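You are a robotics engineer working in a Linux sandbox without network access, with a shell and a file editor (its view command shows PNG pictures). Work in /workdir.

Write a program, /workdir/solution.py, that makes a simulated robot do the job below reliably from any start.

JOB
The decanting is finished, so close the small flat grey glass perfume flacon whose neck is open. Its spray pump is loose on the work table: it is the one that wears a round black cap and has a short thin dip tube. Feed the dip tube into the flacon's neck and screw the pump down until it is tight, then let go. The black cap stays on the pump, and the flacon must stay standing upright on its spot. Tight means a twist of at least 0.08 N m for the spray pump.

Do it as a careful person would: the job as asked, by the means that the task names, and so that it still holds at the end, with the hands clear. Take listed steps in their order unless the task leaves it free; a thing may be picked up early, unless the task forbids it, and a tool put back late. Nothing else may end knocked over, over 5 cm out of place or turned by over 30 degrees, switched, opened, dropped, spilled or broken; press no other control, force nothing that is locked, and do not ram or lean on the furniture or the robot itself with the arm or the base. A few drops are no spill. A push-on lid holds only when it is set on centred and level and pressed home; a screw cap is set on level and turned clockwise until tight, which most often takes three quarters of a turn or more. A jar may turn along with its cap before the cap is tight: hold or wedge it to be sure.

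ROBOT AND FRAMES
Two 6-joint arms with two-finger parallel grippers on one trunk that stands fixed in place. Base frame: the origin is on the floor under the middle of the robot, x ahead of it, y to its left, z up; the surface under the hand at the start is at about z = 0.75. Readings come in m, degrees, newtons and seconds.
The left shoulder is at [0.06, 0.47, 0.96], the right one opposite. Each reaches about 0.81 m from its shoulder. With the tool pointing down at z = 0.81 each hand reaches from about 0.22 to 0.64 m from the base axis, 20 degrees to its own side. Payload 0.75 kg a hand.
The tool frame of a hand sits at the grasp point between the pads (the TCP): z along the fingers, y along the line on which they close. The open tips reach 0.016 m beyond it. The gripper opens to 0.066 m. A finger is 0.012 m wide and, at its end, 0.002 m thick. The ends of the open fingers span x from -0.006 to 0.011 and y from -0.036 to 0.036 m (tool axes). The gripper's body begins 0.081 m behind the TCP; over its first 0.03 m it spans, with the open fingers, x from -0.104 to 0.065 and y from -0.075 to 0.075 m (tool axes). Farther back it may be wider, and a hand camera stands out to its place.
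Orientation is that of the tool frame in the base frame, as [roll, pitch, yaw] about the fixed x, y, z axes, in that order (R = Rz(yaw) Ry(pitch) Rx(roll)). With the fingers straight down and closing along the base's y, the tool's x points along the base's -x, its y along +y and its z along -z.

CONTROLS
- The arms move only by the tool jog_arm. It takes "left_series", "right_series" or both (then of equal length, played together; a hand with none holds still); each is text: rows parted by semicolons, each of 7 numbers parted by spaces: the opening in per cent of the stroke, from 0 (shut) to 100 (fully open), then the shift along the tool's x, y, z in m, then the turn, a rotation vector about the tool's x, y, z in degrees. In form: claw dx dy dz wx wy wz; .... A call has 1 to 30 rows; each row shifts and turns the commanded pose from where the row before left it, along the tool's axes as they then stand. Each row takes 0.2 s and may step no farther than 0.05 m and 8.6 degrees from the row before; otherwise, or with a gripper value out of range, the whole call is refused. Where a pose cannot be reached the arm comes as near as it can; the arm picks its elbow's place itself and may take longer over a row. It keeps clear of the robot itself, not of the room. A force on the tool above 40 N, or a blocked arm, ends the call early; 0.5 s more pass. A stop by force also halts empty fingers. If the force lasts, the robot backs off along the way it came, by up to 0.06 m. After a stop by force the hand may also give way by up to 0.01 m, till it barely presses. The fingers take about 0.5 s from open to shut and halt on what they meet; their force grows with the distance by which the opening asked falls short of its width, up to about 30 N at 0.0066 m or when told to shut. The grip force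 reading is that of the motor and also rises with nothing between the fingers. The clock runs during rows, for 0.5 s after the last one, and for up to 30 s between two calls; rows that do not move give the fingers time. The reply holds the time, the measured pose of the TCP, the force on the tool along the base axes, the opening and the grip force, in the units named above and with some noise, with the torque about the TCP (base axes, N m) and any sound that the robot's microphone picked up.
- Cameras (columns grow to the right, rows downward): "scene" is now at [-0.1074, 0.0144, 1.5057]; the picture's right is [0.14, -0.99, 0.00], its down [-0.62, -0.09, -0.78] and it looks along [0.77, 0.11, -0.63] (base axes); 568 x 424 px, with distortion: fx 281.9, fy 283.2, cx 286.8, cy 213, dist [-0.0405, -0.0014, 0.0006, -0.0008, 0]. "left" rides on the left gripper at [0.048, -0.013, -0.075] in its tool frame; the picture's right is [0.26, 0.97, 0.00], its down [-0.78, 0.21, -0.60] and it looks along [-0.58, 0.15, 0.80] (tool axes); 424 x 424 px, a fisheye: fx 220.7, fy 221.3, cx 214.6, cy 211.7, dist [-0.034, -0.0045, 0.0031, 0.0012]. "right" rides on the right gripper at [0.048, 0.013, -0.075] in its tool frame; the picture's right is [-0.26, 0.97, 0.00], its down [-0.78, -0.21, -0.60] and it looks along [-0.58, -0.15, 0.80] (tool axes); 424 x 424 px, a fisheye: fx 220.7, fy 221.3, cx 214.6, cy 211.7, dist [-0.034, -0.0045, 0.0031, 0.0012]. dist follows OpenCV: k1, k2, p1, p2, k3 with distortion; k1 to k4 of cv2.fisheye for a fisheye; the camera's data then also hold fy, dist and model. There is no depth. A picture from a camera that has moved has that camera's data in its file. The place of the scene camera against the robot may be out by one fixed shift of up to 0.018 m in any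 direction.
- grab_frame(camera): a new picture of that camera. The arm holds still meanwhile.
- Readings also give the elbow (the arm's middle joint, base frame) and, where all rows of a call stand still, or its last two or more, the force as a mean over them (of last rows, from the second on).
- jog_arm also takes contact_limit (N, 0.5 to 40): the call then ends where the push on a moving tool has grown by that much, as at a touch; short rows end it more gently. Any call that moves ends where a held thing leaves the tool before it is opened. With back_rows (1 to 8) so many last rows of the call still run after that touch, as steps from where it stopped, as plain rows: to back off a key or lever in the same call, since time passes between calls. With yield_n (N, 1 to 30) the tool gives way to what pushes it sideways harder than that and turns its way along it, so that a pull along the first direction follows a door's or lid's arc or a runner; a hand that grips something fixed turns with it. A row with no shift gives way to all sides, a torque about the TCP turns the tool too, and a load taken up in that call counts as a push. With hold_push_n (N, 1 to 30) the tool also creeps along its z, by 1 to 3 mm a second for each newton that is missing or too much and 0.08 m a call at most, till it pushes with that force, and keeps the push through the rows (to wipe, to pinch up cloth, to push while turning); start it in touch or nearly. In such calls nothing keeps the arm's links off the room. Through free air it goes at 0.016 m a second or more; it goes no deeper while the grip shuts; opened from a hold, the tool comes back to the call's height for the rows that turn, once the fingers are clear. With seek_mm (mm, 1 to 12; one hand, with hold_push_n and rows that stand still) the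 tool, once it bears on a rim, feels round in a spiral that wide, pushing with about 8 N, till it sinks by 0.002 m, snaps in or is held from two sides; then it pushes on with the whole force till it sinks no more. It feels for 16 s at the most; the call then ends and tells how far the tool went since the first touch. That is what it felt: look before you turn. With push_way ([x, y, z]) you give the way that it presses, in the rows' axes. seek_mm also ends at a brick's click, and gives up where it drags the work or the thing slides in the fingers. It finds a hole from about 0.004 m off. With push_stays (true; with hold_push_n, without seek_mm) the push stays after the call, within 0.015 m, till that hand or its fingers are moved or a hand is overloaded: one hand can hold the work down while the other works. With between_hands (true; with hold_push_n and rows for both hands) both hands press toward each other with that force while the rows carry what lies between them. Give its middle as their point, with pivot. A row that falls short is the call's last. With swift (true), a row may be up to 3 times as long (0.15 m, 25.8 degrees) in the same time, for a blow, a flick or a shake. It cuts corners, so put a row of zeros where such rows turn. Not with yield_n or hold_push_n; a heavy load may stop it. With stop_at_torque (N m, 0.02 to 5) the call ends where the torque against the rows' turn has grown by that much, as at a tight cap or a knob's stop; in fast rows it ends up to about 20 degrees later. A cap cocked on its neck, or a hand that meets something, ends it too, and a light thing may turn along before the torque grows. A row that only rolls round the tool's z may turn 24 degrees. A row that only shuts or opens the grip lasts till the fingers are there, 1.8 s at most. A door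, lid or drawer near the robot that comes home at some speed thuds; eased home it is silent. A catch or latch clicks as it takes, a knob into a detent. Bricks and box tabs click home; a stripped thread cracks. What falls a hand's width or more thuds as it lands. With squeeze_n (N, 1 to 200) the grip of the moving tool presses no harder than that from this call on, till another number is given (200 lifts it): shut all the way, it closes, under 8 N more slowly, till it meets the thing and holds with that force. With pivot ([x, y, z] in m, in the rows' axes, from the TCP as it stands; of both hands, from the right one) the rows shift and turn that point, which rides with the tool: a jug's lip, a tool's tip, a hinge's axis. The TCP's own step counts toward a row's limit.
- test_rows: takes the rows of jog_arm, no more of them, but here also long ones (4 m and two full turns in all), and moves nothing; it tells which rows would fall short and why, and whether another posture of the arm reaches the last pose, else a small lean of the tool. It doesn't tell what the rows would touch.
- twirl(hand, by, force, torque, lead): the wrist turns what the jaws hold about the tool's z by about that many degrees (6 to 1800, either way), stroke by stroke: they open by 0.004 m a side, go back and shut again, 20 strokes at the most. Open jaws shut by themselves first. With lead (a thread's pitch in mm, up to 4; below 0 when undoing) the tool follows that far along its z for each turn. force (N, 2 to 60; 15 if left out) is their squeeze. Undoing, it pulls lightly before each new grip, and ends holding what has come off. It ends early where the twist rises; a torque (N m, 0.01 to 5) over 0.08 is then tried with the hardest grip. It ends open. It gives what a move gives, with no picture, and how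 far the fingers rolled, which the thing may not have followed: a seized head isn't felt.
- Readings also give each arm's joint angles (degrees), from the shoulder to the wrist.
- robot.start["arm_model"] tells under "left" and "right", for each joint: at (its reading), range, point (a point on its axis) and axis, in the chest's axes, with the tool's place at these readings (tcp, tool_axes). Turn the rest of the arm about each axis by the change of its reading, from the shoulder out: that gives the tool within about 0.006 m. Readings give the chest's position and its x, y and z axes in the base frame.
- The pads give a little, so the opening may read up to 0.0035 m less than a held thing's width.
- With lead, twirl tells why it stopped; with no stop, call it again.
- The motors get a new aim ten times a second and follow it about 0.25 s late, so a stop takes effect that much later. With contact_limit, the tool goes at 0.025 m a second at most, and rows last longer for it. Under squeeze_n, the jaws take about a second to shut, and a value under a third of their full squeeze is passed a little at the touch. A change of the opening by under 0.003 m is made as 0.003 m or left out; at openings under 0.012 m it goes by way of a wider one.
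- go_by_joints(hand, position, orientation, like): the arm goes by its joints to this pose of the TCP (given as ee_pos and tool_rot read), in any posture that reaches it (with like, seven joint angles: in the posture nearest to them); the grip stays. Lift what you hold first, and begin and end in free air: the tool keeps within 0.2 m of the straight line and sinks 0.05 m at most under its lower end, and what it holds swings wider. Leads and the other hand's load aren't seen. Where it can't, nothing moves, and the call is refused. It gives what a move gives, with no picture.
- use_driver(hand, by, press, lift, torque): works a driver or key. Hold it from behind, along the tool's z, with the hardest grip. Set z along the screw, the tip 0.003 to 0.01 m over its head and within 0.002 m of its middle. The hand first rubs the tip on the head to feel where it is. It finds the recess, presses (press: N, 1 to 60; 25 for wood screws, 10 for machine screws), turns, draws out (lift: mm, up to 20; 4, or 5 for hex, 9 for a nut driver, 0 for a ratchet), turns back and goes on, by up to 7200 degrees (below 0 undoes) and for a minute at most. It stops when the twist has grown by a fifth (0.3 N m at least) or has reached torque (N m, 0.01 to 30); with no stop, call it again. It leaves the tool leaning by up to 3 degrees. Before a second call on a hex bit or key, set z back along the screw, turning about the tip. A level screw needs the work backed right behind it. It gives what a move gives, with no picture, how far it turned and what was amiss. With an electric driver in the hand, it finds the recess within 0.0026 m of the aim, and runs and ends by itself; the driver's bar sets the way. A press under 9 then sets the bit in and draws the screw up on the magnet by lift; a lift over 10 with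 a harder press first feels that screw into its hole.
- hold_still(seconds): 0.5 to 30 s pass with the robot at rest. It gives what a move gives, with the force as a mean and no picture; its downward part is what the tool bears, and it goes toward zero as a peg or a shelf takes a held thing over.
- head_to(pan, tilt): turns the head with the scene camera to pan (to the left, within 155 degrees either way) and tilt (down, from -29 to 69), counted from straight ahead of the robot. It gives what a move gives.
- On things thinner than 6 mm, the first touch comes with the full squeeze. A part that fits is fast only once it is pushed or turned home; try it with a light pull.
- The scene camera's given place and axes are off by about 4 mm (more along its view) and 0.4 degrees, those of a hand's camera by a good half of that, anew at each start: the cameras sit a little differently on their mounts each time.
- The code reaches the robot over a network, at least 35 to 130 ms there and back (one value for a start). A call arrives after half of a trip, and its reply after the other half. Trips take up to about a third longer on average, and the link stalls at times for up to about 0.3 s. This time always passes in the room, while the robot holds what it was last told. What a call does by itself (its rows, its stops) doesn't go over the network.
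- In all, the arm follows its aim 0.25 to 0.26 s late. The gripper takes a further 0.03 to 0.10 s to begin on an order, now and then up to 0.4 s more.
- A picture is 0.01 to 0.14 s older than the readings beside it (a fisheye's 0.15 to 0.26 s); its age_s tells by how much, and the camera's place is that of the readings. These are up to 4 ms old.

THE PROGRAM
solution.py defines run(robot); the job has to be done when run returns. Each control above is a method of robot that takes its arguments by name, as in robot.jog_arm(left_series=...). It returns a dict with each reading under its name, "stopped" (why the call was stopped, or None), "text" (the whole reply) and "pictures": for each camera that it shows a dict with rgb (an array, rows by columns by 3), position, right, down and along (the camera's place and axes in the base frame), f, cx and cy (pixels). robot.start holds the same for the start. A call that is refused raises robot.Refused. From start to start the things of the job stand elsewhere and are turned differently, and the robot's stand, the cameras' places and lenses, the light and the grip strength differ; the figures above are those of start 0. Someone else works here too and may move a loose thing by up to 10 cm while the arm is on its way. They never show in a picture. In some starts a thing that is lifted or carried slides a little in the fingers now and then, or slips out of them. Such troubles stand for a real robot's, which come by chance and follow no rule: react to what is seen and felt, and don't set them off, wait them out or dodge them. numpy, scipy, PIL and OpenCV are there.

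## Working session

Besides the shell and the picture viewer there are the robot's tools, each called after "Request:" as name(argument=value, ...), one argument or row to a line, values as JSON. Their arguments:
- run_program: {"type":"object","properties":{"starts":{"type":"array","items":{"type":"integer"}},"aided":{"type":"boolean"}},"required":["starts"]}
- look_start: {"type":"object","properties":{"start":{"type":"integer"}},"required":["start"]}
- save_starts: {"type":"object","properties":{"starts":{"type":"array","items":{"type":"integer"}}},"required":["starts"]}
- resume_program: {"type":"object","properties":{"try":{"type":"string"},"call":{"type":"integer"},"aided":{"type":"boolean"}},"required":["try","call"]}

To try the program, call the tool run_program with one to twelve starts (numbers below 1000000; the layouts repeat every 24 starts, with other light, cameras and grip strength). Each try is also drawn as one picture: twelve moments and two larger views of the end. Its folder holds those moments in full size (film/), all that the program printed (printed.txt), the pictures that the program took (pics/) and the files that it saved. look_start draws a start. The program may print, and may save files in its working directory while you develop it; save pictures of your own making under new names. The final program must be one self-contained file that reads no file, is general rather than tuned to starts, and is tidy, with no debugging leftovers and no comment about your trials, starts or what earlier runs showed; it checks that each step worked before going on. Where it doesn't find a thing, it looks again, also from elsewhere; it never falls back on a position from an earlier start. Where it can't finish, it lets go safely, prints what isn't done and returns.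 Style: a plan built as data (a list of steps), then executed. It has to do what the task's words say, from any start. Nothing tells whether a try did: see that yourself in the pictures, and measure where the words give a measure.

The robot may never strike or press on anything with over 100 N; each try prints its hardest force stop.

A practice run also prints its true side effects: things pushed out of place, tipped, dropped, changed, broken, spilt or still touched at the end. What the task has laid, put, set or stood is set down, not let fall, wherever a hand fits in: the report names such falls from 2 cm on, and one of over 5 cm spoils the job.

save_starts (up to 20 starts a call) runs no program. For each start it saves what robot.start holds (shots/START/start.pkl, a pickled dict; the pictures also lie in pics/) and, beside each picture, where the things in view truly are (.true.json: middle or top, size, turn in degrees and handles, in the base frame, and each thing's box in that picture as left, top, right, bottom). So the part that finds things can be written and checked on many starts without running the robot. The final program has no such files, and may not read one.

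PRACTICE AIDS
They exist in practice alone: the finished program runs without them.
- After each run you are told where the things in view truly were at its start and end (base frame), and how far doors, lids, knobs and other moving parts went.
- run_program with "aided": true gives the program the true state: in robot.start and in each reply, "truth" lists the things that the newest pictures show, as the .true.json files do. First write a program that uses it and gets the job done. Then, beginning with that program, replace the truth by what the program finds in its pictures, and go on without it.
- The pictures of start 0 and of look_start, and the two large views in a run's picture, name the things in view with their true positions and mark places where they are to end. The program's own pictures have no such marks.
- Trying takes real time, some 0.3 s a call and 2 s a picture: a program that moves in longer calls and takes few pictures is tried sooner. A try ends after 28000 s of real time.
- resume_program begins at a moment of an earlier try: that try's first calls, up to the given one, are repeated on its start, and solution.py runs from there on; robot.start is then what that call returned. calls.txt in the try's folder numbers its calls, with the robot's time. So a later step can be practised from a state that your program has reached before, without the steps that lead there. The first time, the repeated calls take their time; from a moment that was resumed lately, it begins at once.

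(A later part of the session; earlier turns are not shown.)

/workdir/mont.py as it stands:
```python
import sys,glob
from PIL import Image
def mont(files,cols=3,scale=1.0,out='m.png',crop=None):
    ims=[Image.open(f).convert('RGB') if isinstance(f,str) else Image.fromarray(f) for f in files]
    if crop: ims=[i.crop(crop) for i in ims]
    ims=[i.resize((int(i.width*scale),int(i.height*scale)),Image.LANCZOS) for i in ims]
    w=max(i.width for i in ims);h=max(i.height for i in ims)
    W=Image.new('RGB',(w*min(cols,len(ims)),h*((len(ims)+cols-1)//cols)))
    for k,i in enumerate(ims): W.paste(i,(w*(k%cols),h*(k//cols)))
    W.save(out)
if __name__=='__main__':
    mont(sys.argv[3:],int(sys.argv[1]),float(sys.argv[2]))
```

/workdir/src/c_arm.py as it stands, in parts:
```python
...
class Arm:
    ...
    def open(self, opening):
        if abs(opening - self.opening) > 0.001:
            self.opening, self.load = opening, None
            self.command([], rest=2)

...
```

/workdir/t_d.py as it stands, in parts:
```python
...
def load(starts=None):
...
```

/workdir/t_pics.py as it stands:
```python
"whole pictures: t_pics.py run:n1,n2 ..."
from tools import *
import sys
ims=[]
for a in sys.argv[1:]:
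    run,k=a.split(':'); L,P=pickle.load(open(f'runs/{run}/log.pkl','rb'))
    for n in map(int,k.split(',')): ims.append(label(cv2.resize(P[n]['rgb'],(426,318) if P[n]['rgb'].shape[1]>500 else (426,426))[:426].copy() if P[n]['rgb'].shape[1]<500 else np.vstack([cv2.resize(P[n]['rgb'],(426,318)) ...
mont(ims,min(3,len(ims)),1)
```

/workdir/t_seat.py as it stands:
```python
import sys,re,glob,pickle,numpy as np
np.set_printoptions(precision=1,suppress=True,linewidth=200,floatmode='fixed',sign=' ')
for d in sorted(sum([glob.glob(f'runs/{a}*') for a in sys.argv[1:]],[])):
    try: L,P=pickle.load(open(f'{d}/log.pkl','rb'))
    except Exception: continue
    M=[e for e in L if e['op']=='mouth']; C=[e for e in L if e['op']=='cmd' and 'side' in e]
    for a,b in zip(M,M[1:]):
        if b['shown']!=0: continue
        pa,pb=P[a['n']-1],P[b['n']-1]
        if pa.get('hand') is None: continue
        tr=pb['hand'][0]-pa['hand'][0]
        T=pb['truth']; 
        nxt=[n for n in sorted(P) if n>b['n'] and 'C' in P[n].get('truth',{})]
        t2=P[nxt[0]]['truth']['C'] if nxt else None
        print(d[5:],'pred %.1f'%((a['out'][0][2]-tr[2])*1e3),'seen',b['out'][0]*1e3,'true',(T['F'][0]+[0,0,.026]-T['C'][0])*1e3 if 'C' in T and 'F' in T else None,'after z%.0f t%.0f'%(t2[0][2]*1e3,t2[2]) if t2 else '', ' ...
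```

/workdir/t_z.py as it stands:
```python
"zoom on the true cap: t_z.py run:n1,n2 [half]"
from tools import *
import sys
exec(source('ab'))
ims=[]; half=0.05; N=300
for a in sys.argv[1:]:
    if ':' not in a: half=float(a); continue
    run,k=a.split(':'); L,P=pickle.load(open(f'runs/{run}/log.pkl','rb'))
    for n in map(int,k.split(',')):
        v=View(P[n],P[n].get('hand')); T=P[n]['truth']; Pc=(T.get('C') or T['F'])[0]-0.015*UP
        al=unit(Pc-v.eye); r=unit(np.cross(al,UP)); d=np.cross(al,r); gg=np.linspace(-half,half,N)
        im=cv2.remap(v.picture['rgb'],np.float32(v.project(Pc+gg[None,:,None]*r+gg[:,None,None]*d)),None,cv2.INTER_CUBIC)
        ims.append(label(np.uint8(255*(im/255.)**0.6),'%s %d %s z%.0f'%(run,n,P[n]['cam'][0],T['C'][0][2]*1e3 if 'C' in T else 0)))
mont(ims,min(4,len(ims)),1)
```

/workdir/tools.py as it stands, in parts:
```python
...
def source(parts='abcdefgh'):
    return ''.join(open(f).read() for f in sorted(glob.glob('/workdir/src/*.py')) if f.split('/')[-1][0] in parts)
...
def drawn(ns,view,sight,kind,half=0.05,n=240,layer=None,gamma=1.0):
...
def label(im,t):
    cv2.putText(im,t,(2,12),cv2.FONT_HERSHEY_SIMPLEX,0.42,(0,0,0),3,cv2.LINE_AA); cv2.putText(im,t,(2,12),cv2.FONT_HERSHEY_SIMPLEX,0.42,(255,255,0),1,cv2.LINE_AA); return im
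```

```bash
cd /workdir; export OMP_NUM_THREADS=1; awk '/hold the pump over the neck/{f=1} f' runs/048_start27/debug.txt | head -50 | cut -c1-170; python t_pics.py 048_start30:98,99,106 048_start27:101,102,108
```

```text
hold the pump over the neck
== call 84 t 98.5
    plan_feed (np.int64(90), array([0.361, 0.098, 0.891]), array([ 0.66, -0.38, -0.64]), array([-0.56,  0.32, -0.77]))
  [89 t=114] left C[434  20 871] y17 t2 F[438  66 776] y-92 t0 P[434  19 845] y17 t2
      seek flacon 0.48 moved [ 8.8 17.  -1.3] err [10.5 20.6 -1.3] ax [-0.02  0.02  1.  ]
      flacon 0.78 moved [ 1.3  0.2 -0. ] err [11.8 20.9 -1.3] ax [-0.    0.03  1.  ] yaw 2
  [90 t=114] right C[434  20 871] y17 t2 F[438  66 776] y-92 t0 P[434  19 845] y17 t2
      seek flacon 0.84 moved [5.2 0.3 4.4] err [6.9 3.9 4.4] ax [-0.02  0.02  1.  ]
      flacon 1.02 moved [-0.4 -0.3 -1.7] err [6.5 3.6 2.7] ax [-0.02  0.    1.  ] yaw -3
    move right to [442.5  64.3 874.6] miss [-1.  -0.6 -0.9] F [-15. -16.   3.] call 91
  [92 t=116] right C[438  69 864] y17 t2 F[438  66 776] y-92 t0 P[438  68 839] y17 t2
      flacon 1.07 moved [-1.4  0.8  1.2] err [5.  4.4 3.9] ax [-0.01  0.    1.  ] yaw -3
      flacon 1.37 moved [ 0.6 -0.1  0.2] err [5.6 4.3 4.1] ax [-0. -0.  1.] yaw -4
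      pump 1.02 moved [-0.3 -0.  -0.5] err [ 5.1 -0.1  4.2] ax [-0.01 -0.   -1.  ] 
      pump 1.04 moved [-0.3 -0.  -0.6] err [ 5.1 -0.1  4.2] ax [-0.01 -0.   -1.  ] 
      seek pump 1.06 moved [-0.   1.9 -1. ] err [5.4 1.8 3.7] ax [-0.01 -0.02 -1.  ]
  [93 t=116] left C[439  69 864] y17 t2 F[438  66 776] y-92 t0 P[439  68 839] y17 t2
      seek pump 0.63 moved [ 8.8  1.  -2.6] err [19.1 17.5 -3.8] ax [ 0.11  0.31 -0.94]
aim the tube at the mouth
== call 93 t 115.9
  [94 t=116] right C[439  69 864] y17 t2 F[438  66 776] y-92 t0 P[439  68 839] y17 t2
      flacon 1.34 moved [-0.9 -0.2  0.1] err [4.7 4.  4.2] ax [ 0. -0.  1.] yaw -4
      pump 1.01 moved [ 0.8 -0.1  0.1] err [ 4.9 -0.2  4.4] ax [-0.01 -0.   -1.  ] 
      pump 1.03 moved [ 0.9 -0.1  0.1] err [ 5.  -0.2  4.3] ax [-0.01 -0.   -1.  ] 
      seek pump 1.12 moved [ 1.3  2.6 -0.6] err [5.4 2.6 3.6] ax [-0.01 -0.01 -1.  ]
  [95 t=116] left C[439  69 864] y17 t2 F[438  66 776] y-92 t0 P[439  68 839] y17 t2
      flacon 0.83 moved [ 0.  0. -0.] err [11.8 20.9 -1.3] ax [-0.    0.03  1.  ] yaw 2
      flacon 0.83 moved [-0. -0. -0.] err [11.8 20.8 -1.4] ax [-0.01  0.02  1.  ] yaw 3
      pump 0.63 moved [ 1.2 -0.4 -0.5] err [20.4 17.1 -4.4] ax [ 0.11  0.32 -0.94] 
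    sight_mouth way [ -1.6  -3.8 -58.7] tube [ 0.047  0.309 -0.95 ] TRUE [ -1.  -3. -62.] [ 0.   -0.04 -1.  ] t2 ERR [-0.6 -0.8  3.3]
    move right to [440.1  61.8 873. ] miss [ 0.4 -0.8  0.3] F [-22. -24.  -0.] call 96
  [97 t=120] right C[439  62 862] y15 t21 F[438  66 776] y-92 t0 P[438  53 838] y15 t21
      flacon 1.03 moved [-1.9  1.6  0.9] err [2.8 5.7 5.1] ax [-0. -0.  1.] yaw -3
      pump 1.00 moved [-0.9  0.2  0.2] err [2.7 2.4 4.8] ax [-0.05 -0.31 -0.95] 
      pump 1.01 moved [-1.1  0.3  0.3] err [2.5 2.5 4.8] ax [-0.05 -0.31 -0.95] 
      seek pump 1.13 moved [-0.1  3.9 -1.1] err [3.5 6.1 3.5] ax [-0.05 -0.24 -0.97]
  [98 t=120] left C[439  62 862] y15 t21 F[438  66 776] y-92 t0 P[438  53 839] y15 t21
      flacon 0.82 moved [-0.  0. -0.] err [11.8 20.9 -1.4] ax [-0.    0.03  1.  ] yaw 2
      flacon 0.82 moved [-0. -0. -0.] err [11.8 20.8 -1.4] ax [-0.01  0.02  1.  ] yaw 3
      pump 0.44 moved [3.  1.  5.9] err [21.6 16.8 -3.9] ax [ 0.05 -0.04 -1.  ] 
    sight_mouth way [ -1.3   5.2 -54.1] tube [-0.012 -0.035 -0.999] TRUE [ -1.   4. -60.] [-0.04 -0.36 -0.93] t21 ERR [-0.3  1.2  5.9]
    move right to [439.1  66.  875.4] miss [ 0.  -0.6 -0.7] F [21. 22. -4.] call 102
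  [103 t=124] right C[438  66 863] y15 t19 F[438  66 776] y-92 t0 P[437  58 840] y15 t19
      flacon 1.01 moved [0.  0.9 0.3] err [2.8 6.6 5.4] ax [-0. -0.  1.] yaw -3
      pump 0.95 moved [-0.2  0.2  0.3] err [2.2 3.2 5.6] ax [-0.05 -0.28 -0.96] 
      pump 0.93 moved [-0.5  0.2  0.4] err [1.9 3.3 5.7] ax [-0.04 -0.28 -0.96] 
      seek pump 1.12 moved [ 0.5  2.9 -0.8] err [2.8 6.  4.5] ax [-0.05 -0.24 -0.97]
  [104 t=124] left C[438  66 863] y15 t19 F[438  66 776] y-92 t0 P[437  58 840] y15 t19
      flacon 0.79 moved [0. 0. 0.] err [11.8 20.9 -1.3] ax [-0.    0.03  1.  ] yaw 2
      flacon 0.80 moved [ 0.2 -0.2  0.4] err [12.  20.7 -0.9] ax [-0.01  0.02  1.  ] yaw 3Traceback (most recent call last):
  File "/workdir/t_pics.py", line 7, in <module>
    for n in map(int,k.split(',')): ims.append(label(cv2.resize(P[n]['rgb'],(426,318) if P[n]['rgb'].shape[1]>500 else (426,426))[:426].copy() if P[n]['rgb'].shape[1]<500 else np.vstack([cv2.resize(P[n]['rgb'],(426,318)),np.zeros((108,426,3),np.uint8)]),'%s %d'%(run,n)))
                                                                                                                                                  ~^^^
KeyError: 101
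```

```bash
cd /workdir; export OMP_NUM_THREADS=1; sed -i "s/if b\['shown'\]!=0/if b.get('shown',1)!=0/" t_seat.py; python t_seat.py 02 03 04; python t_z.py 048_start30:98,99,106,107 048_start27:92,93,98,108 0.06
```

```text
030_start49 pred -11.1 seen [  0.5   3.8 -11.5] true [ 0.0  1.0 -9.0] after z811 t0 lands 1
030_start50 pred -11.9 seen [ -3.6  -3.4 -20.4] true [ -2.0  -1.0 -15.0] after z823 t2 lands 3
030_start54 pred -10.5 seen [-1.6  0.6 -9.6] true [-1.0  1.0 -9.0] after z811 t0 lands 3
032_start50 pred -9.6 seen [ 0.6  0.8 -7.6] true [ 0.0  0.0 -9.0] after z811 t0 lands 1
032_start51 pred -10.8 seen [-4.3 -1.8 -8.9] true [ 0.0  0.0 -9.0] after z811 t0 lands 1
032_start53 pred -9.0 seen [ 0.2  0.2 -8.0] true [ 1.0 -1.0 -9.0] after z811 t0 lands 1
032_start55 pred -11.6 seen [  2.7  -0.6 -11.0] true [  2.0   2.0 -14.0] after z811 t0 lands 1
033_start50 pred -8.3 seen [ 0.8 -0.9 -8.3] true [ 0.0  0.0 -9.0] after z811 t0 lands 1
033_start53 pred -9.8 seen [-0.4  0.3 -9.4] true [ 0.0 -2.0 -9.0] after z811 t0 lands 1
048_start24 pred -9.9 seen [-0.8 -0.1 -9.3] true [ 0.0  0.0 -9.0] after z811 t0 lands 1
048_start25 pred -8.0 seen [ 2.4  0.4 -7.7] true [ 1.0  1.0 -9.0] after z811 t0 lands 1
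048_start26 pred -8.1 seen [ 1.0 -0.3 -8.1] true [ 0.0  0.0 -9.0] after z811 t0 lands 1
048_start27 pred -6.7 seen [-0.1  0.8 -7.2] true [ 0.0 -1.0 -9.0] after z811 t0 lands 1
048_start28 pred -14.4 seen [ -1.9   1.3 -10.7] true [ -1.0   1.0 -14.0] after z814 t18 lands 1
048_start31 pred -11.9 seen [  1.3  -1.7 -10.9] true [  2.0   1.0 -14.0] after z811 t0 lands 1
```

View /workdir/m.png

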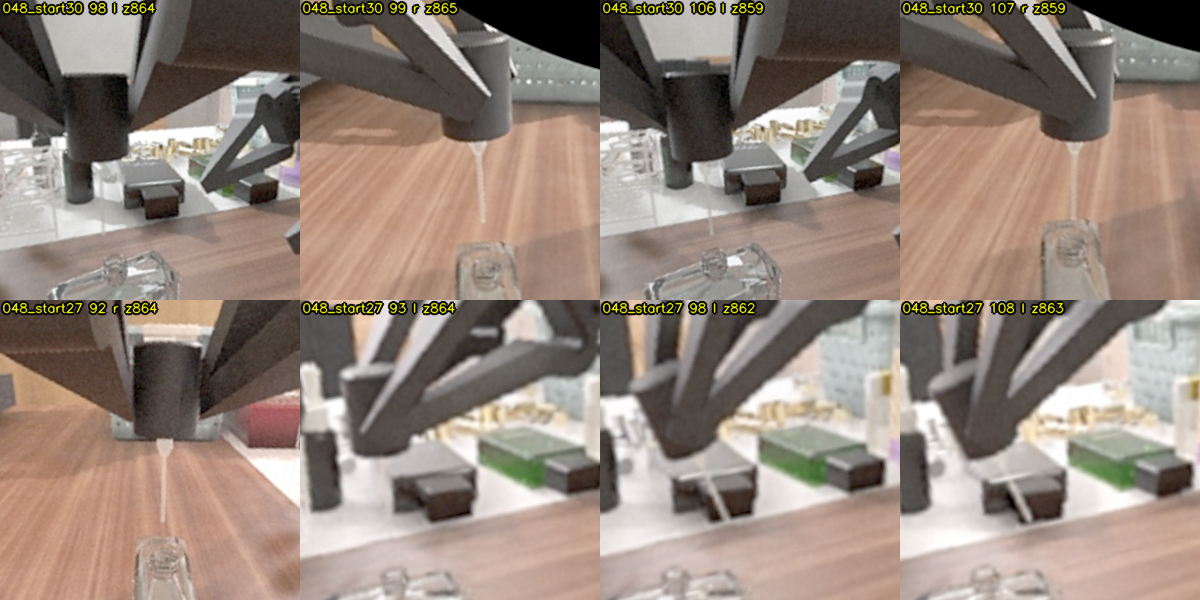

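```bash
cd /workdir; cat dev/exp12.py; cat t_plan.py; cat tools.py | head -40; cat ed.py; ls runs | tail -12; export OMP_NUM_THREADS=1; python t_s.py 049 050 | cut -c1-200 | head -70
```

```text
def tz(job, n=4):
    arm = job.arm; T = [arm.read('ft_torque')[2]]
    for _ in range(n): arm.command([], rest=2); T.append(arm.read('ft_torque')[2])
    return np.round(T, 2)
def peek(job, what):
    F = job.arm.read('ft_force'); T = tz(job)
    job.arm.view(); t = STATE['truth']
    print('TEST', what, 'z %.1f' % _mm(job.arm.place)[2], F.round(0), 'Tz', T, '%.3f' % T.mean(), ' '.join('%s%s y%.0f t%.0f' % (k, _mm(v[0]).astype(int), v[1], v[2]) for k, v in sorted(t.items())))
    return t
def roll(arm, degrees, **options):
    aim = arm.aim - np.eye(6)[5] * degrees * arm.linkage.sign * -1
    return arm.command([aim], **options)
def approach(self):
    arm, stroke = self.arm, self.stroke = self.plan_stroke()
    self.park(self.other(arm)); arm.open(FULL_OPENING); axes = stroke.axes(0.0)
    self.travel(arm, screw_place(self.mouth + SEATED * UP, axes) - 0.07 * axes[:, 2], axes)
    for reach, back in ((0.03, 0.03), (0.008, 0.005), (0.008, 0.002)):
        self.sight_cap(reach); arm.move(screw_place(self.cap.place, axes) - back * axes[:, 2], axes, 0.002)
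    for share in (0, 0.5, 1): stroke.caps[float(share)] = self.cap.place
def test(job):
    job.learn_stroke(); arm = job.arm; job.state = DONE
    for P in (8, 1, 4):
        for k in range(2):
            job.grip_cap(); arm.bear_along([], P); peek(job, 'pushed %d' % P)
            for step in ((1, 24), (4, 12))[k]:
                n = int(24 / step); claw = 0
                arm.link.call('jog_arm', **{arm.side + '_series': ';'.join(['0 0 0 0 0 0 %f' % step] * n)}); arm.aim = arm.aim + np.eye(6)[5] * 24 * arm.linkage.sign
                peek(job, 'rolled %d deg/s' % (step * 5))
            job.release_cap(); job.come_round()
PLAN[:] = [s if s.aim != 'bring the fingers round the cap' else _marked(Step('test', test, {ON_NECK})) for s in PLAN]
ROUNDS = 1
from tools import *
import time
exec(source('abcde'))
class R: pass
for i in range(24):
    st=pickle.load(open(f'shots/{i}/start.pkl','rb')); r=R(); r.start=st; J=Job(r); T=shot_truth(i); t0=time.time()
    f=T['small perfume flacon']; p=T['round flacon cap']; mouth=np.array(f['centre'])+UP*.026; J.table.flacon=Sight(mouth,about('z',f['yaw']),1)
    J.pump=Sight(np.array(p['centre']),frame(heading(p['yaw']-90),UP),1)
    out='%2d'%i
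    for k in range(3):
        c,a,g=J.plan_feed_grip()
        if c<8: break
        c,a,g=J.plan_carry(); spots,tubes,costs=J.staging_spots(); b=np.argmin(costs+J.grip_cost(a,spots,tubes,*g))
        out+=' carry %s %.1f %s -> %s %d'%(a.side[0],c,[int(x) for x in g],spots[b][:2].round(2),tubes[b]); J.pump=Sight(spots[b],frame(heading(tubes[b]),UP),1)
    J.arm=a; tw,P,A=J.plan_feed(); w=J.other(a); s=mouth-(P+A@w.camera)
    print(out,'| feed %s %.1f %d'%(a.side[0],c,wrap(tw)),'watch az %.0f el %.0f d %.2f lean %.0f camup %.1f'%(azimuth(s),elevation(s),length(s),np.degrees(np.arccos(-A[2,2])),A[2,0]),'%.1fs'%(time.time()-t0))
import json,pickle,glob,numpy as np,cv2
from PIL import Image
from mont import mont
np.set_printoptions(precision=4,suppress=True,linewidth=170)
def source(parts='abcdefgh'):
    return ''.join(open(f).read() for f in sorted(glob.glob('/workdir/src/*.py')) if f.split('/')[-1][0] in parts)
def pic(path):
    path=path.replace('.png',''); d=json.load(open(path+'.json')); d['rgb']=np.array(Image.open(path+'.png').convert('RGB')); return d
def shot_truth(i):
    seen={}
    for c in ['scene','left','right']:
        for t in json.load(open(f'/workdir/shots/{i}/pics/000_{c}.true.json'))['things']: seen[t['name']]=t
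    return seen
def drawn(ns,view,sight,kind,half=0.05,n=240,layer=None,gamma=1.0):
    "rectified crop round a sighting with the model's outline"
    unit,UP,outline=ns['unit'],ns['UP'],ns['outline']; shape=ns['BODY_SHAPE'] if kind=='flacon' else ns['CAP_SHAPE']
    place,axes=sight[0],sight[1]; P=place+axes@(shape.mean(0)+(0.016*UP if kind=='pump' else 0.008*UP))
    a=unit(P-view.eye); r=unit(np.cross(a,UP)); d=np.cross(a,r); g=np.linspace(-half,half,n)
    G=P+g[None,:,None]*r+g[:,None,None]*d; uv=view.project(G).astype(np.float32)
    if layer: im=np.repeat(np.clip(60+view.greyness(0.8,uv)*190,0,255).astype(np.uint8)[...,None],3,-1)
    else: im=(255*(cv2.remap(view.picture['rgb'],uv[...,0],uv[...,1],cv2.INTER_CUBIC)/255.)**gamma).astype(np.uint8)
    hid=~view.shows(G); im[hid&((np.indices(hid.shape).sum(0)%6)==0)]=(0,90,200)
    extra=ns['ring'](0.00525,0,12) if kind=='flacon' else np.outer([0.014,0.022,0.035,0.047],UP)
    for Q,col in [(outline(shape,(view.eye-place)@axes,40)[0],(0,255,0)),(extra,(255,0,0))]:
        D=place+Q@axes.T-view.eye; D=D/(D@a)[:,None]*np.linalg.norm(P-view.eye)
        for x,y in zip(D@r,D@d): cv2.circle(im,(int((x+half)/2/half*(n-1)*16),int((y+half)/2/half*(n-1)*16)),14,col,-1,cv2.LINE_AA,4)
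    return np.ascontiguousarray(im)
def label(im,t):
    cv2.putText(im,t,(2,12),cv2.FONT_HERSHEY_SIMPLEX,0.42,(0,0,0),3,cv2.LINE_AA); cv2.putText(im,t,(2,12),cv2.FONT_HERSHEY_SIMPLEX,0.42,(255,255,0),1,cv2.LINE_AA); return im
def ed(f,*pairs):
    p=f'/workdir/src/{f}.py' if '/' not in f else f; s=open(p).read()
    for a,b in zip(pairs[::2],pairs[1::2]):
        assert s.count(a)==1,(s.count(a),a); s=s.replace(a,b)
    open(p,'w').write(s)
046_start50
047_start50
048_start24
048_start25
048_start26
048_start27
048_start28
048_start29
048_start30
048_start31
049_start50
050_start50
049_start50
   right lean 2 grip 20
   cap  -4 fl   0 tot  -4 z810 mv [ 1  1] T [-5] Fz [ 15] dz 0
   cap   3 fl   1 tot  -2 z810 mv [ 2  0] T [ 2] Fz [ 14] dz 0
   cap   0 fl  -1 tot  -1 z810 mv [ 1  2] T [ 7] Fz [ 12] dz 0
   cap   0 fl  -1 tot   0 z809 mv [ 0  0] T [-1] Fz [ 9] dz 0
   cap   1 fl   0 tot   1 z809 mv [ 0  0] T [-6] Fz [ 13] dz 0
   cap  -1 fl   0 tot   0 z809 mv [ 0  0] T [-5] Fz [ 12] dz 0
050_start50
   right lean 1 grip 20
   cap   2 fl   1 tot   1 z809 mv [ 1  2] T [-8] Fz [ 18] dz 0
   cap   0 fl   1 tot   0 z809 mv [ 1  1] T [-9] Fz [ 11] dz 0
   cap   0 fl   0 tot   0 z809 mv [ 0  0] T [ 2] Fz [ 11] dz 0
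   cap  -1 fl  -1 tot   0 z809 mv [ 1  1] T [ 12] Fz [ 10] dz 0
   cap   0 fl   0 tot   0 z809 mv [ 0  0] T [-1] Fz [ 10] dz 0
   cap  -1 fl   0 tot  -1 z809 mv [ 1  0] T [-1] Fz [ 12] dz 0
```

```bash
cd /workdir; cat dev/exp10.py | tail -32; grep -h "^TEST" runs/04[3-7]*/debug.txt | cut -c1-170 | head -70
```

```text
def tz(job, n=4):
    arm = job.arm; T = [arm.read('ft_torque')[2]]
    for _ in range(n): arm.command([], rest=2); T.append(arm.read('ft_torque')[2])
    return np.round(T, 2)
def peek(job, what):
    F = job.arm.read('ft_force'); T = tz(job)
    job.arm.view(); t = STATE['truth']
    print('TEST', what, 'z %.1f' % _mm(job.arm.place)[2], F.round(0), 'Tz', T, '%.3f' % T.mean(), 'grip %.1f' % job.arm.read('grip_force'), ' '.join('%s%s y%.0f t%.0f' % (k, _mm(v[0]).astype(int), v[1], v[2]) for k, v in sorted(t.items())))
    return t
def roll(arm, degrees, **options):
    aim = arm.aim - np.eye(6)[5] * degrees * arm.linkage.sign * -1
    return arm.command([aim], **options)
def approach(self):
    arm, stroke = self.arm, self.stroke = self.plan_stroke()
    self.park(self.other(arm)); arm.open(FULL_OPENING); axes = stroke.axes(0.0)
    self.travel(arm, screw_place(self.mouth + SEATED * UP, axes) - 0.07 * axes[:, 2], axes)
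    for reach, back in ((0.03, 0.03), (0.008, 0.005), (0.008, 0.002)):
        self.sight_cap(reach); arm.move(screw_place(self.cap.place, axes) - back * axes[:, 2], axes, 0.002)
    for share in (0, 0.5, 1): stroke.caps[float(share)] = self.cap.place
def test(job):
    job.learn_stroke(); arm = job.arm; job.state = DONE
    arm.shut = lambda f: Arm.shut(arm, 200)
    roll(arm, 20); peek(job, 'free cw'); roll(arm, -20); peek(job, 'free ccw')
    for P in (5, 5, 8, 8, 3):
        job.grip_cap(); peek(job, 'gripped')
        arm.bear_along([], P); peek(job, 'pushed %d' % P)
        for _ in range(3):
            roll(arm, 30); peek(job, 'rolled')
        job.release_cap(); job.come_round()
PLAN[:] = [s if s.aim != 'bring the fingers round the cap' else _marked(Step('test', test, {ON_NECK})) for s in PLAN]
ROUNDS = 1
TEST gripped tool [279.1 -73.8 821.5] [-2. -5.  0.] [ 0.07 -0.08  0.02] {'F': ([282, -74, 776], -42.0, 1), 'C': ([282, -73, 811], -93.0, 1)}
TEST pushed 8 tool [278.9 -74.3 820.1] [ 2.  2. 16.] [-0.33  0.18  0.02] {'F': ([282, -74, 776], -42.0, 0), 'C': ([282, -74, 810], -90.0, 0)}
TEST dragged 0 tool [288.6 -85.7 820.4] [ 4. 15.  4.] [-0.33  0.08  0.  ] {'F': ([291, -85, 776], -42.0, 0), 'C': ([291, -85, 810], -90.0, 0)}
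TEST lifted tool [286.6 -89.6 829.7] [  1.   1. -10.] [ 0.24 -0.27  0.03] {'F': ([290, -90, 785], -42.0, 1), 'C': ([290, -89, 819], -90.0, 1)}
TEST pushed 8 tool [286.6 -89.7 819.4] [ 1.  2. 17.] [-0.15  0.1  -0.04] {'F': ([289, -90, 776], -41.0, 1), 'C': ([290, -89, 810], -89.0, 1)}
TEST dragged 180 tool [278.2 -79.7 818.8] [ -2. -14.  13.] [ 0.26 -0.21  0.06] {'F': ([282, -80, 776], -41.0, 0), 'C': ([282, -79, 810], -89.0, 1)}
TEST lifted tool [277.3 -81.7 827. ] [ -1.   1. -10.] [ 0.3  -0.21  0.01] {'F': ([281, -83, 784], -41.0, 2), 'C': ([281, -82, 818], -89.0, 2)}
TEST pushed 8 tool [277.4 -80.8 810.3] [ 2.  1. 18.] [ 0.01 -0.01  0.06] {'F': ([281, -81, 776], -40.0, 1), 'C': ([281, -81, 810], -88.0, 1)}
TEST dragged 90 tool [288.5 -68.2 810.4] [-11. -15.  16.] [ 0.12 -0.15  0.01] {'F': ([292, -69, 776], -40.0, 2), 'C': ([292, -68, 811], -87.0, 2)}
TEST lifted tool [287.1 -70.  817.1] [ 1.  0. -9.] [ 0.27 -0.25  0.04] {'F': ([291, -72, 783], -40.0, 2), 'C': ([292, -70, 817], -87.0, 2)}
TEST pushed 8 tool [287.9 -69.6 810.3] [ 6. 10. 20.] [-0.31  0.08 -0.05] {'F': ([292, -70, 776], -39.0, 0), 'C': ([292, -70, 810], -87.0, 1)}
TEST dragged 270 tool [274.3 -83.1 810.5] [11. 15.  3.] [-0.2   0.13 -0.01] {'F': ([278, -83, 776], -39.0, 0), 'C': ([278, -83, 810], -87.0, 0)}
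TEST lifted tool [273.1 -85.5 817.6] [ 4.  7. -8.] [-0.15  0.01  0.04] {'F': ([277, -86, 783], -39.0, 1), 'C': ([277, -86, 818], -87.0, 1)}
TEST pushed 12 tool [274.7 -83.9 810.2] [ 3.  6. 22.] [-0.47 -0.02  0.07] {'F': ([278, -84, 776], -39.0, 0), 'C': ([279, -84, 810], -86.0, 0)}
TEST dragged 0 tool [283.6 -95.6 810.4] [ 3. 16.  6.] [-0.31  0.07  0.08] {'F': ([287, -96, 776], -38.0, 0), 'C': ([288, -96, 810], -86.0, 0)}
TEST lifted tool [282.9 -98.9 816.7] [ -0.   0. -10.] [ 0.31 -0.27  0.02] {'F': ([287, -100, 782], -38.0, 1), 'C': ([287, -99, 817], -86.0, 1)}
TEST pushed 12 tool [284.2 -97.2 810.2] [ 2.  3. 22.] [-0.16  0.03  0.02] {'F': ([288, -97, 776], -38.0, 0), 'C': ([288, -97, 810], -86.0, 0)}
TEST dragged 180 tool [277.8 -88.1 810.2] [ -1. -16.  18.] [ 0.25 -0.16 -0.03] {'F': ([282, -88, 776], -39.0, 0), 'C': ([282, -88, 810], -86.0, 0)}
TEST lifted tool [275.7 -91.  817.2] [ -0.   0. -11.] [ 0.3  -0.22  0.03] {'F': ([280, -92, 783], -39.0, 1), 'C': ([280, -91, 817], -87.0, 1)}
TEST pushed 12 tool [276.8 -91.  809.9] [ 4. 10. 22.] [-0.31  0.07 -0.03] {'F': ([281, -91, 776], -39.0, 0), 'C': ([281, -91, 810], -86.0, 0)}
TEST dragged 90 tool [288.  -79.8 810.3] [-13. -17.  22.] [ 0.09 -0.13  0.05] {'F': ([291, -80, 776], -39.0, 1), 'C': ([292, -80, 810], -86.0, 1)}
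TEST lifted tool [286.8 -82.6 816.2] [  1.   2. -10.] [ 0.28 -0.29  0.03] {'F': ([291, -84, 782], -39.0, 2), 'C': ([291, -83, 816], -86.0, 2)}
TEST pushed 12 tool [287.7 -82.  810.2] [-2. -5. 19.] [ 0.26 -0.23  0.02] {'F': ([291, -83, 776], -38.0, 1), 'C': ([292, -82, 811], -86.0, 2)}
TEST dragged 270 tool [275.8 -95.7 810.5] [ 9. 14.  5.] [-0.12 -0.1   0.08] {'F': ([280, -96, 776], -38.0, 0), 'C': ([280, -96, 810], -86.0, 1)}
TEST lifted tool [274.  -98.2 818.7] [  3.   6. -10.] [ 0.29 -0.24  0.  ] {'F': ([278, -99, 784], -38.0, 2), 'C': ([279, -99, 819], -86.0, 1)}
TEST pushed 16 tool [275.8 -97.  810.1] [ 4.  8. 26.] [-0.12  0.01  0.03] {'F': ([280, -98, 776], -38.0, 1), 'C': ([280, -97, 810], -86.0, 1)}
TEST dragged 0 tool [ 283.1 -106.9  810.3] [ 2. 16.  9.] [-0.12 -0.04  0.09] {'F': ([287, -107, 776], -37.0, 0), 'C': ([287, -107, 810], -85.0, 1)}
TEST lifted tool [ 281.3 -109.9  818.1] [  2.   4. -11.] [ 0.28 -0.27  0.04] {'F': ([285, -111, 784], -37.0, 2), 'C': ([286, -110, 818], -85.0, 2)}
TEST pushed 16 tool [ 282.6 -108.5  810.1] [ 4.  7. 27.] [-0.4   0.14  0.03] {'F': ([286, -109, 776], -37.0, 1), 'C': ([287, -109, 810], -85.0, 1)}
TEST dragged 180 tool [276.3 -99.5 810.3] [ -2. -16.  21.] [ 0.32 -0.22  0.  ] {'F': ([281, -100, 776], -38.0, 1), 'C': ([281, -100, 810], -85.0, 1)}
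TEST lifted tool [ 274.8 -101.8  817.3] [  0.  -0. -10.] [ 0.28 -0.24  0.07] {'F': ([279, -103, 783], -38.0, 2), 'C': ([279, -102, 817], -86.0, 2)}
TEST pushed 16 tool [ 275.5 -101.1  810. ] [ 5.  8. 26.] [-0.22  0.08  0.02] {'F': ([279, -102, 776], -38.0, 1), 'C': ([280, -101, 810], -86.0, 1)}
TEST dragged 90 tool [285.8 -88.5 810.3] [-13. -19.  25.] [ 0.06 -0.08  0.08] {'F': ([289, -90, 776], -38.0, 3), 'C': ([290, -89, 811], -85.0, 2)}
TEST lifted tool [284.2 -90.8 818.4] [-0.  1. -9.] [ 0.3  -0.29  0.01] {'F': ([289, -91, 776], -38.0, 1), 'C': ([289, -91, 818], -86.0, 3)}
TEST OFF at 16 90
TEST free cw z 817.4 [-5. -8.  2.] Tz [ 0.04 -0.01 -0.02 -0.04  0.  ] -0.006 grip 0.1 C[282 -74 810] y-93 t0 F[282 -74 776] y-42 t0
TEST free ccw z 816.8 [1. 0. 3.] Tz [0.   0.01 0.   0.03 0.01] 0.010 grip 0.0 C[282 -74 810] y-93 t0 F[282 -74 776] y-42 t0
TEST gripped z 818.2 [3. 5. 3.] Tz [0.04 0.03 0.06 0.01 0.02] 0.032 grip 20.2 C[282 -73 810] y-93 t0 F[282 -73 776] y-42 t0
TEST pushed 5 z 816.8 [ 6.  8. 14.] Tz [ 0.03 -0.01  0.04 -0.01  0.01] 0.012 grip 20.6 C[282 -74 810] y-90 t0 F[282 -74 776] y-42 t0
TEST rolled z 816.3 [ 4.  5. 12.] Tz [0.01 0.02 0.01 0.06 0.  ] 0.020 grip 20.6 C[280 -76 810] y-119 t1 F[281 -75 776] y-42 t1
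TEST rolled z 815.9 [ 2.  4. 12.] Tz [0.03 0.07 0.06 0.05 0.04] 0.050 grip 20.0 C[280 -76 810] y-149 t1 F[280 -76 776] y-42 t1
TEST rolled z 815.7 [-0. -4. 11.] Tz [0.   0.07 0.03 0.04 0.05] 0.038 grip 19.8 C[279 -76 810] y-179 t1 F[280 -76 776] y-42 t0
TEST gripped z 819.5 [-4. -6.  0.] Tz [-0.04 -0.03  0.01  0.01 -0.03] -0.016 grip 20.4 C[281 -75 810] y-179 t1 F[280 -75 776] y-42 t1
TEST pushed 5 z 817.6 [-3. -1. 11.] Tz [-0.03 -0.03 -0.03 -0.05 -0.03] -0.034 grip 19.7 C[280 -76 810] y-178 t0 F[280 -76 776] y-42 t0
TEST rolled z 816.8 [ 3.  4. 13.] Tz [0.02 0.1  0.16 0.07 0.11] 0.092 grip 19.6 C[280 -76 809] y152 t0 F[280 -76 776] y-42 t0
TEST rolled z 816.7 [ 2. -0. 11.] Tz [0.02 0.06 0.07 0.04 0.07] 0.052 grip 19.8 C[279 -77 809] y122 t0 F[279 -77 776] y-43 t0
TEST rolled z 816.5 [ 2.  2. 12.] Tz [0.06 0.07 0.13 0.11 0.11] 0.096 grip 20.0 C[279 -77 809] y93 t0 F[279 -77 776] y-43 t0
TEST gripped z 818.9 [-3. -6.  1.] Tz [-0.02  0.02  0.01 -0.03  0.02] 0.000 grip 19.8 C[280 -75 810] y93 t2 F[280 -76 776] y-43 t2
TEST pushed 8 z 815.8 [-2. -3. 17.] Tz [ 0.03  0.03  0.02  0.01 -0.02] 0.014 grip 20.1 C[279 -76 809] y93 t0 F[279 -76 776] y-43 t0
TEST rolled z 814.8 [ 4.  5. 16.] Tz [0.1  0.14 0.14 0.11 0.11] 0.120 grip 20.2 C[279 -76 809] y63 t0 F[279 -76 776] y-43 t0
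TEST rolled z 814.3 [ 6.  9. 13.] Tz [0.08 0.09 0.11 0.14 0.13] 0.110 grip 19.5 C[278 -77 809] y33 t0 F[279 -77 776] y-43 t0
TEST rolled z 813.9 [ 1. -2. 13.] Tz [0.2  0.2  0.17 0.18 0.17] 0.184 grip 20.0 C[278 -77 809] y4 t0 F[278 -77 776] y-45 t0
TEST gripped z 818.3 [2. 3. 4.] Tz [0.03 0.03 0.06 0.03 0.04] 0.038 grip 19.9 C[280 -76 809] y4 t2 F[279 -76 776] y-45 t2
TEST pushed 8 z 816.0 [ 1.  1. 18.] Tz [0.03 0.03 0.05 0.   0.05] 0.032 grip 19.7 C[279 -76 809] y4 t0 F[279 -76 776] y-45 t0
TEST rolled z 815.2 [ 1.  0. 15.] Tz [0.06 0.11 0.08 0.12 0.08] 0.090 grip 19.6 C[279 -77 809] y-24 t0 F[279 -77 776] y-47 t0
TEST rolled z 814.0 [ 1. -0. 14.] Tz [0.13 0.16 0.17 0.15 0.16] 0.154 grip 20.2 C[278 -77 809] y-54 t0 F[278 -77 776] y-48 t0
TEST rolled z 812.9 [ 6.  6. 15.] Tz [0.1  0.15 0.18 0.16 0.16] 0.150 grip 20.1 C[277 -78 809] y-83 t0 F[277 -78 776] y-51 t0
TEST gripped z 818.6 [ -9. -15.  11.] Tz [0.   0.   0.02 0.03 0.  ] 0.010 grip 19.8 C[282 -71 809] y-84 t1 F[281 -71 776] y-52 t1
TEST pushed 3 z 818.0 [-6. -8. 14.] Tz [ 0.08  0.    0.03  0.01 -0.01] 0.022 grip 19.8 C[281 -71 809] y-84 t0 F[281 -71 776] y-52 t0
TEST rolled z 817.9 [ 1.  2. 13.] Tz [0.2  0.18 0.18 0.1  0.16] 0.164 grip 19.2 C[281 -71 809] y-113 t0 F[281 -71 776] y-54 t0
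TEST rolled z 817.0 [ 4.  6. 13.] Tz [0.16 0.04 0.05 0.03 0.08] 0.072 grip 20.0 C[280 -72 809] y-143 t0 F[280 -72 776] y-56 t0
TEST rolled z 817.2 [-1. -5. 10.] Tz [0.15 0.18 0.15 0.15 0.17] 0.160 grip 19.4 C[279 -73 809] y-172 t0 F[279 -73 776] y-60 t0
```

```bash
cd /workdir; export OMP_NUM_THREADS=1; cat > t_one.py <<'E'
"fits as logged: t_one.py run:n1,n2"
from tools import *
import sys
ns={}; exec(source('ab'),ns); ims=[]
for a in sys.argv[1:]:
    run,k=a.split(':'); L,P=pickle.load(open(f'runs/{run}/log.pkl','rb'))
    for n in map(int,k.split(',')):
        v=ns['View'](P[n],P[n].get('hand'))
        for kind in ('pump','flacon'):
            E=[e for e in L if e.get('n')==n and e.get('kind')==kind and e['out'][2]>0.3]
            if E: e=E[0]; ims.append(label(drawn(ns,v,e['out'],kind,0.05,300,gamma=0.7),'%d %s %.2f'%(n,e['op'],e['out'][2])))
mont(ims,min(4,len(ims)),1)
E
python t_one.py 048_start29:98,110,116,128
python - <<'E'
import glob,pickle,numpy as np
W=[];F=[];H=[]
for d in sorted(glob.glob('runs/03[023]*')+glob.glob('runs/048*')):
    try: L,P=pickle.load(open(f'{d}/log.pkl','rb'))
    except Exception: continue
    w=[];f=[]
    for e in L:
        if e['op']=='mouth' and e.get('shown')==0.047:
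            w+= [x['out'][2] for x in L if x.get('n')==e['n'] and x.get('kind')=='pump'][-1:]
            f+= [max(x['out'][2] for x in L if x.get('n')==e['n']-1 and x.get('kind')=='pump')]
    h=[x['out'][2] for x in L if x['op']=='search' and x['kind']=='pump' and x['step'] and x['step'].startswith(('take','lay'))]
    print(d[5:],'watch',np.round(w,2),'feed',np.round(f,2),'hover',np.round(h[:8],2))
E
```

```text
030_start48 watch [0.69 1.32 1.3  1.32] feed [1.16 1.25 1.23 1.23] hover [1.25 1.27 1.2  1.15 1.15 1.24 1.25]
030_start49 watch [1.22 1.1  1.1 ] feed [0.92 0.8  0.82] hover [1.16 1.28 1.23]
030_start50 watch [1.2  1.27 1.26 1.27 1.12 0.9  0.92 0.91] feed [0.96 0.95 0.97 0.95 0.82 0.8  0.79 0.79] hover [1.26 1.31 1.16]
030_start51 watch [1.23 1.22 1.22 0.7  0.62 0.62] feed [0.69 0.48 0.48 1.1  1.13 1.13] hover [1.01 1.24 0.34 0.34 0.44 0.44 0.37 0.37]
030_start52 watch [1.08 1.11 1.11] feed [0.83 0.79 0.79] hover [1.29 1.43 1.33]
030_start53 watch [1.08 0.91 0.92] feed [0.67 0.56 0.58] hover [1.2  1.22 1.23]
030_start54 watch [1.26 1.2  1.28 1.22 1.21 1.24 1.14 1.13 1.13 0.97 0.79 0.8 ] feed [0.62 0.52 0.52 0.5  0.48 0.99 1.03 1.1  1.11 1.19 1.13 1.12] hover [1.14 1.29 1.36 1.35 1.34]
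030_start55 watch [1.19 0.95 1.1  1.11 1.01 1.08 1.11 1.13 1.13 1.03 0.98 1.1  1.13 1.1
 1.1  1.1  1.03 0.69] feed [0.45 0.63 0.6  0.59 0.7  0.7  0.42 0.36 0.36 0.51 0.46 0.9  0.61 0.37
 0.36 0.32 0.51 1.15] hover [1.24 1.25 1.11 1.25 1.3  1.3  1.3  1.3 ]
032_start50 watch [1.36 1.26 1.25] feed [0.92 0.91 0.89] hover [1.31 1.26 1.1 ]
032_start51 watch [0.9  1.   0.88 0.95 0.94 0.95 0.84 0.83 0.99 0.93 0.83 0.95 0.98] feed [0.36 0.31 0.38 0.36 0.37 0.64 0.65 0.69 0.35 0.31 0.21 0.26 0.26] hover [1.03 1.12 1.13 1.32 1.34 1.31 1.3 ]
032_start53 watch [1.15 1.   1.  ] feed [0.71 0.68 0.69] hover [1.19 1.22 1.23]
032_start55 watch [0.85 1.23 1.29 1.28] feed [0.7  0.51 0.54 0.53] hover [1.24 1.22 1.13]
033_start50 watch [1.11 1.03 1.05] feed [1.12 1.12 1.12] hover [1.29 1.25 1.14]
033_start53 watch [1.02 1.05 1.04 1.04] feed [0.96 0.77 0.81 0.81] hover [1.08 1.24 1.24]
048_start24 watch [1.28 1.16 1.17] feed [0.57 0.71 0.72] hover [1.22 1.24 1.28 1.33]
048_start25 watch [0.99 0.99 1.04] feed [1.05 1.03 1.05] hover [1.31 1.42 1.36]
048_start26 watch [1.35 1.25 1.28] feed [1.04 1.06 1.04] hover [1.28 1.31 1.21]
048_start27 watch [0.63 0.44 0.42 1.14 1.15 1.15] feed [1.12 1.13 1.12 0.55 0.62 0.62] hover [1.04 1.05 1.23 1.21]
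048_start28 watch [1.23 1.25 1.25] feed [1.   0.91 0.91] hover [1.14 1.35 1.3 ]
048_start29 watch [] feed [] hover [1.24 1.3  0.62 0.62 0.79 1.17 0.62 0.62]
048_start30 watch [1.21 1.24 0.78 1.18] feed [0.57 0.66 0.68 0.64] hover [1.17 1.06 1.05 1.34 1.36]
048_start31 watch [1.03 1.09 1.1 ] feed [0.97 0.85 0.85] hover [1.2  1.21 1.16]
```

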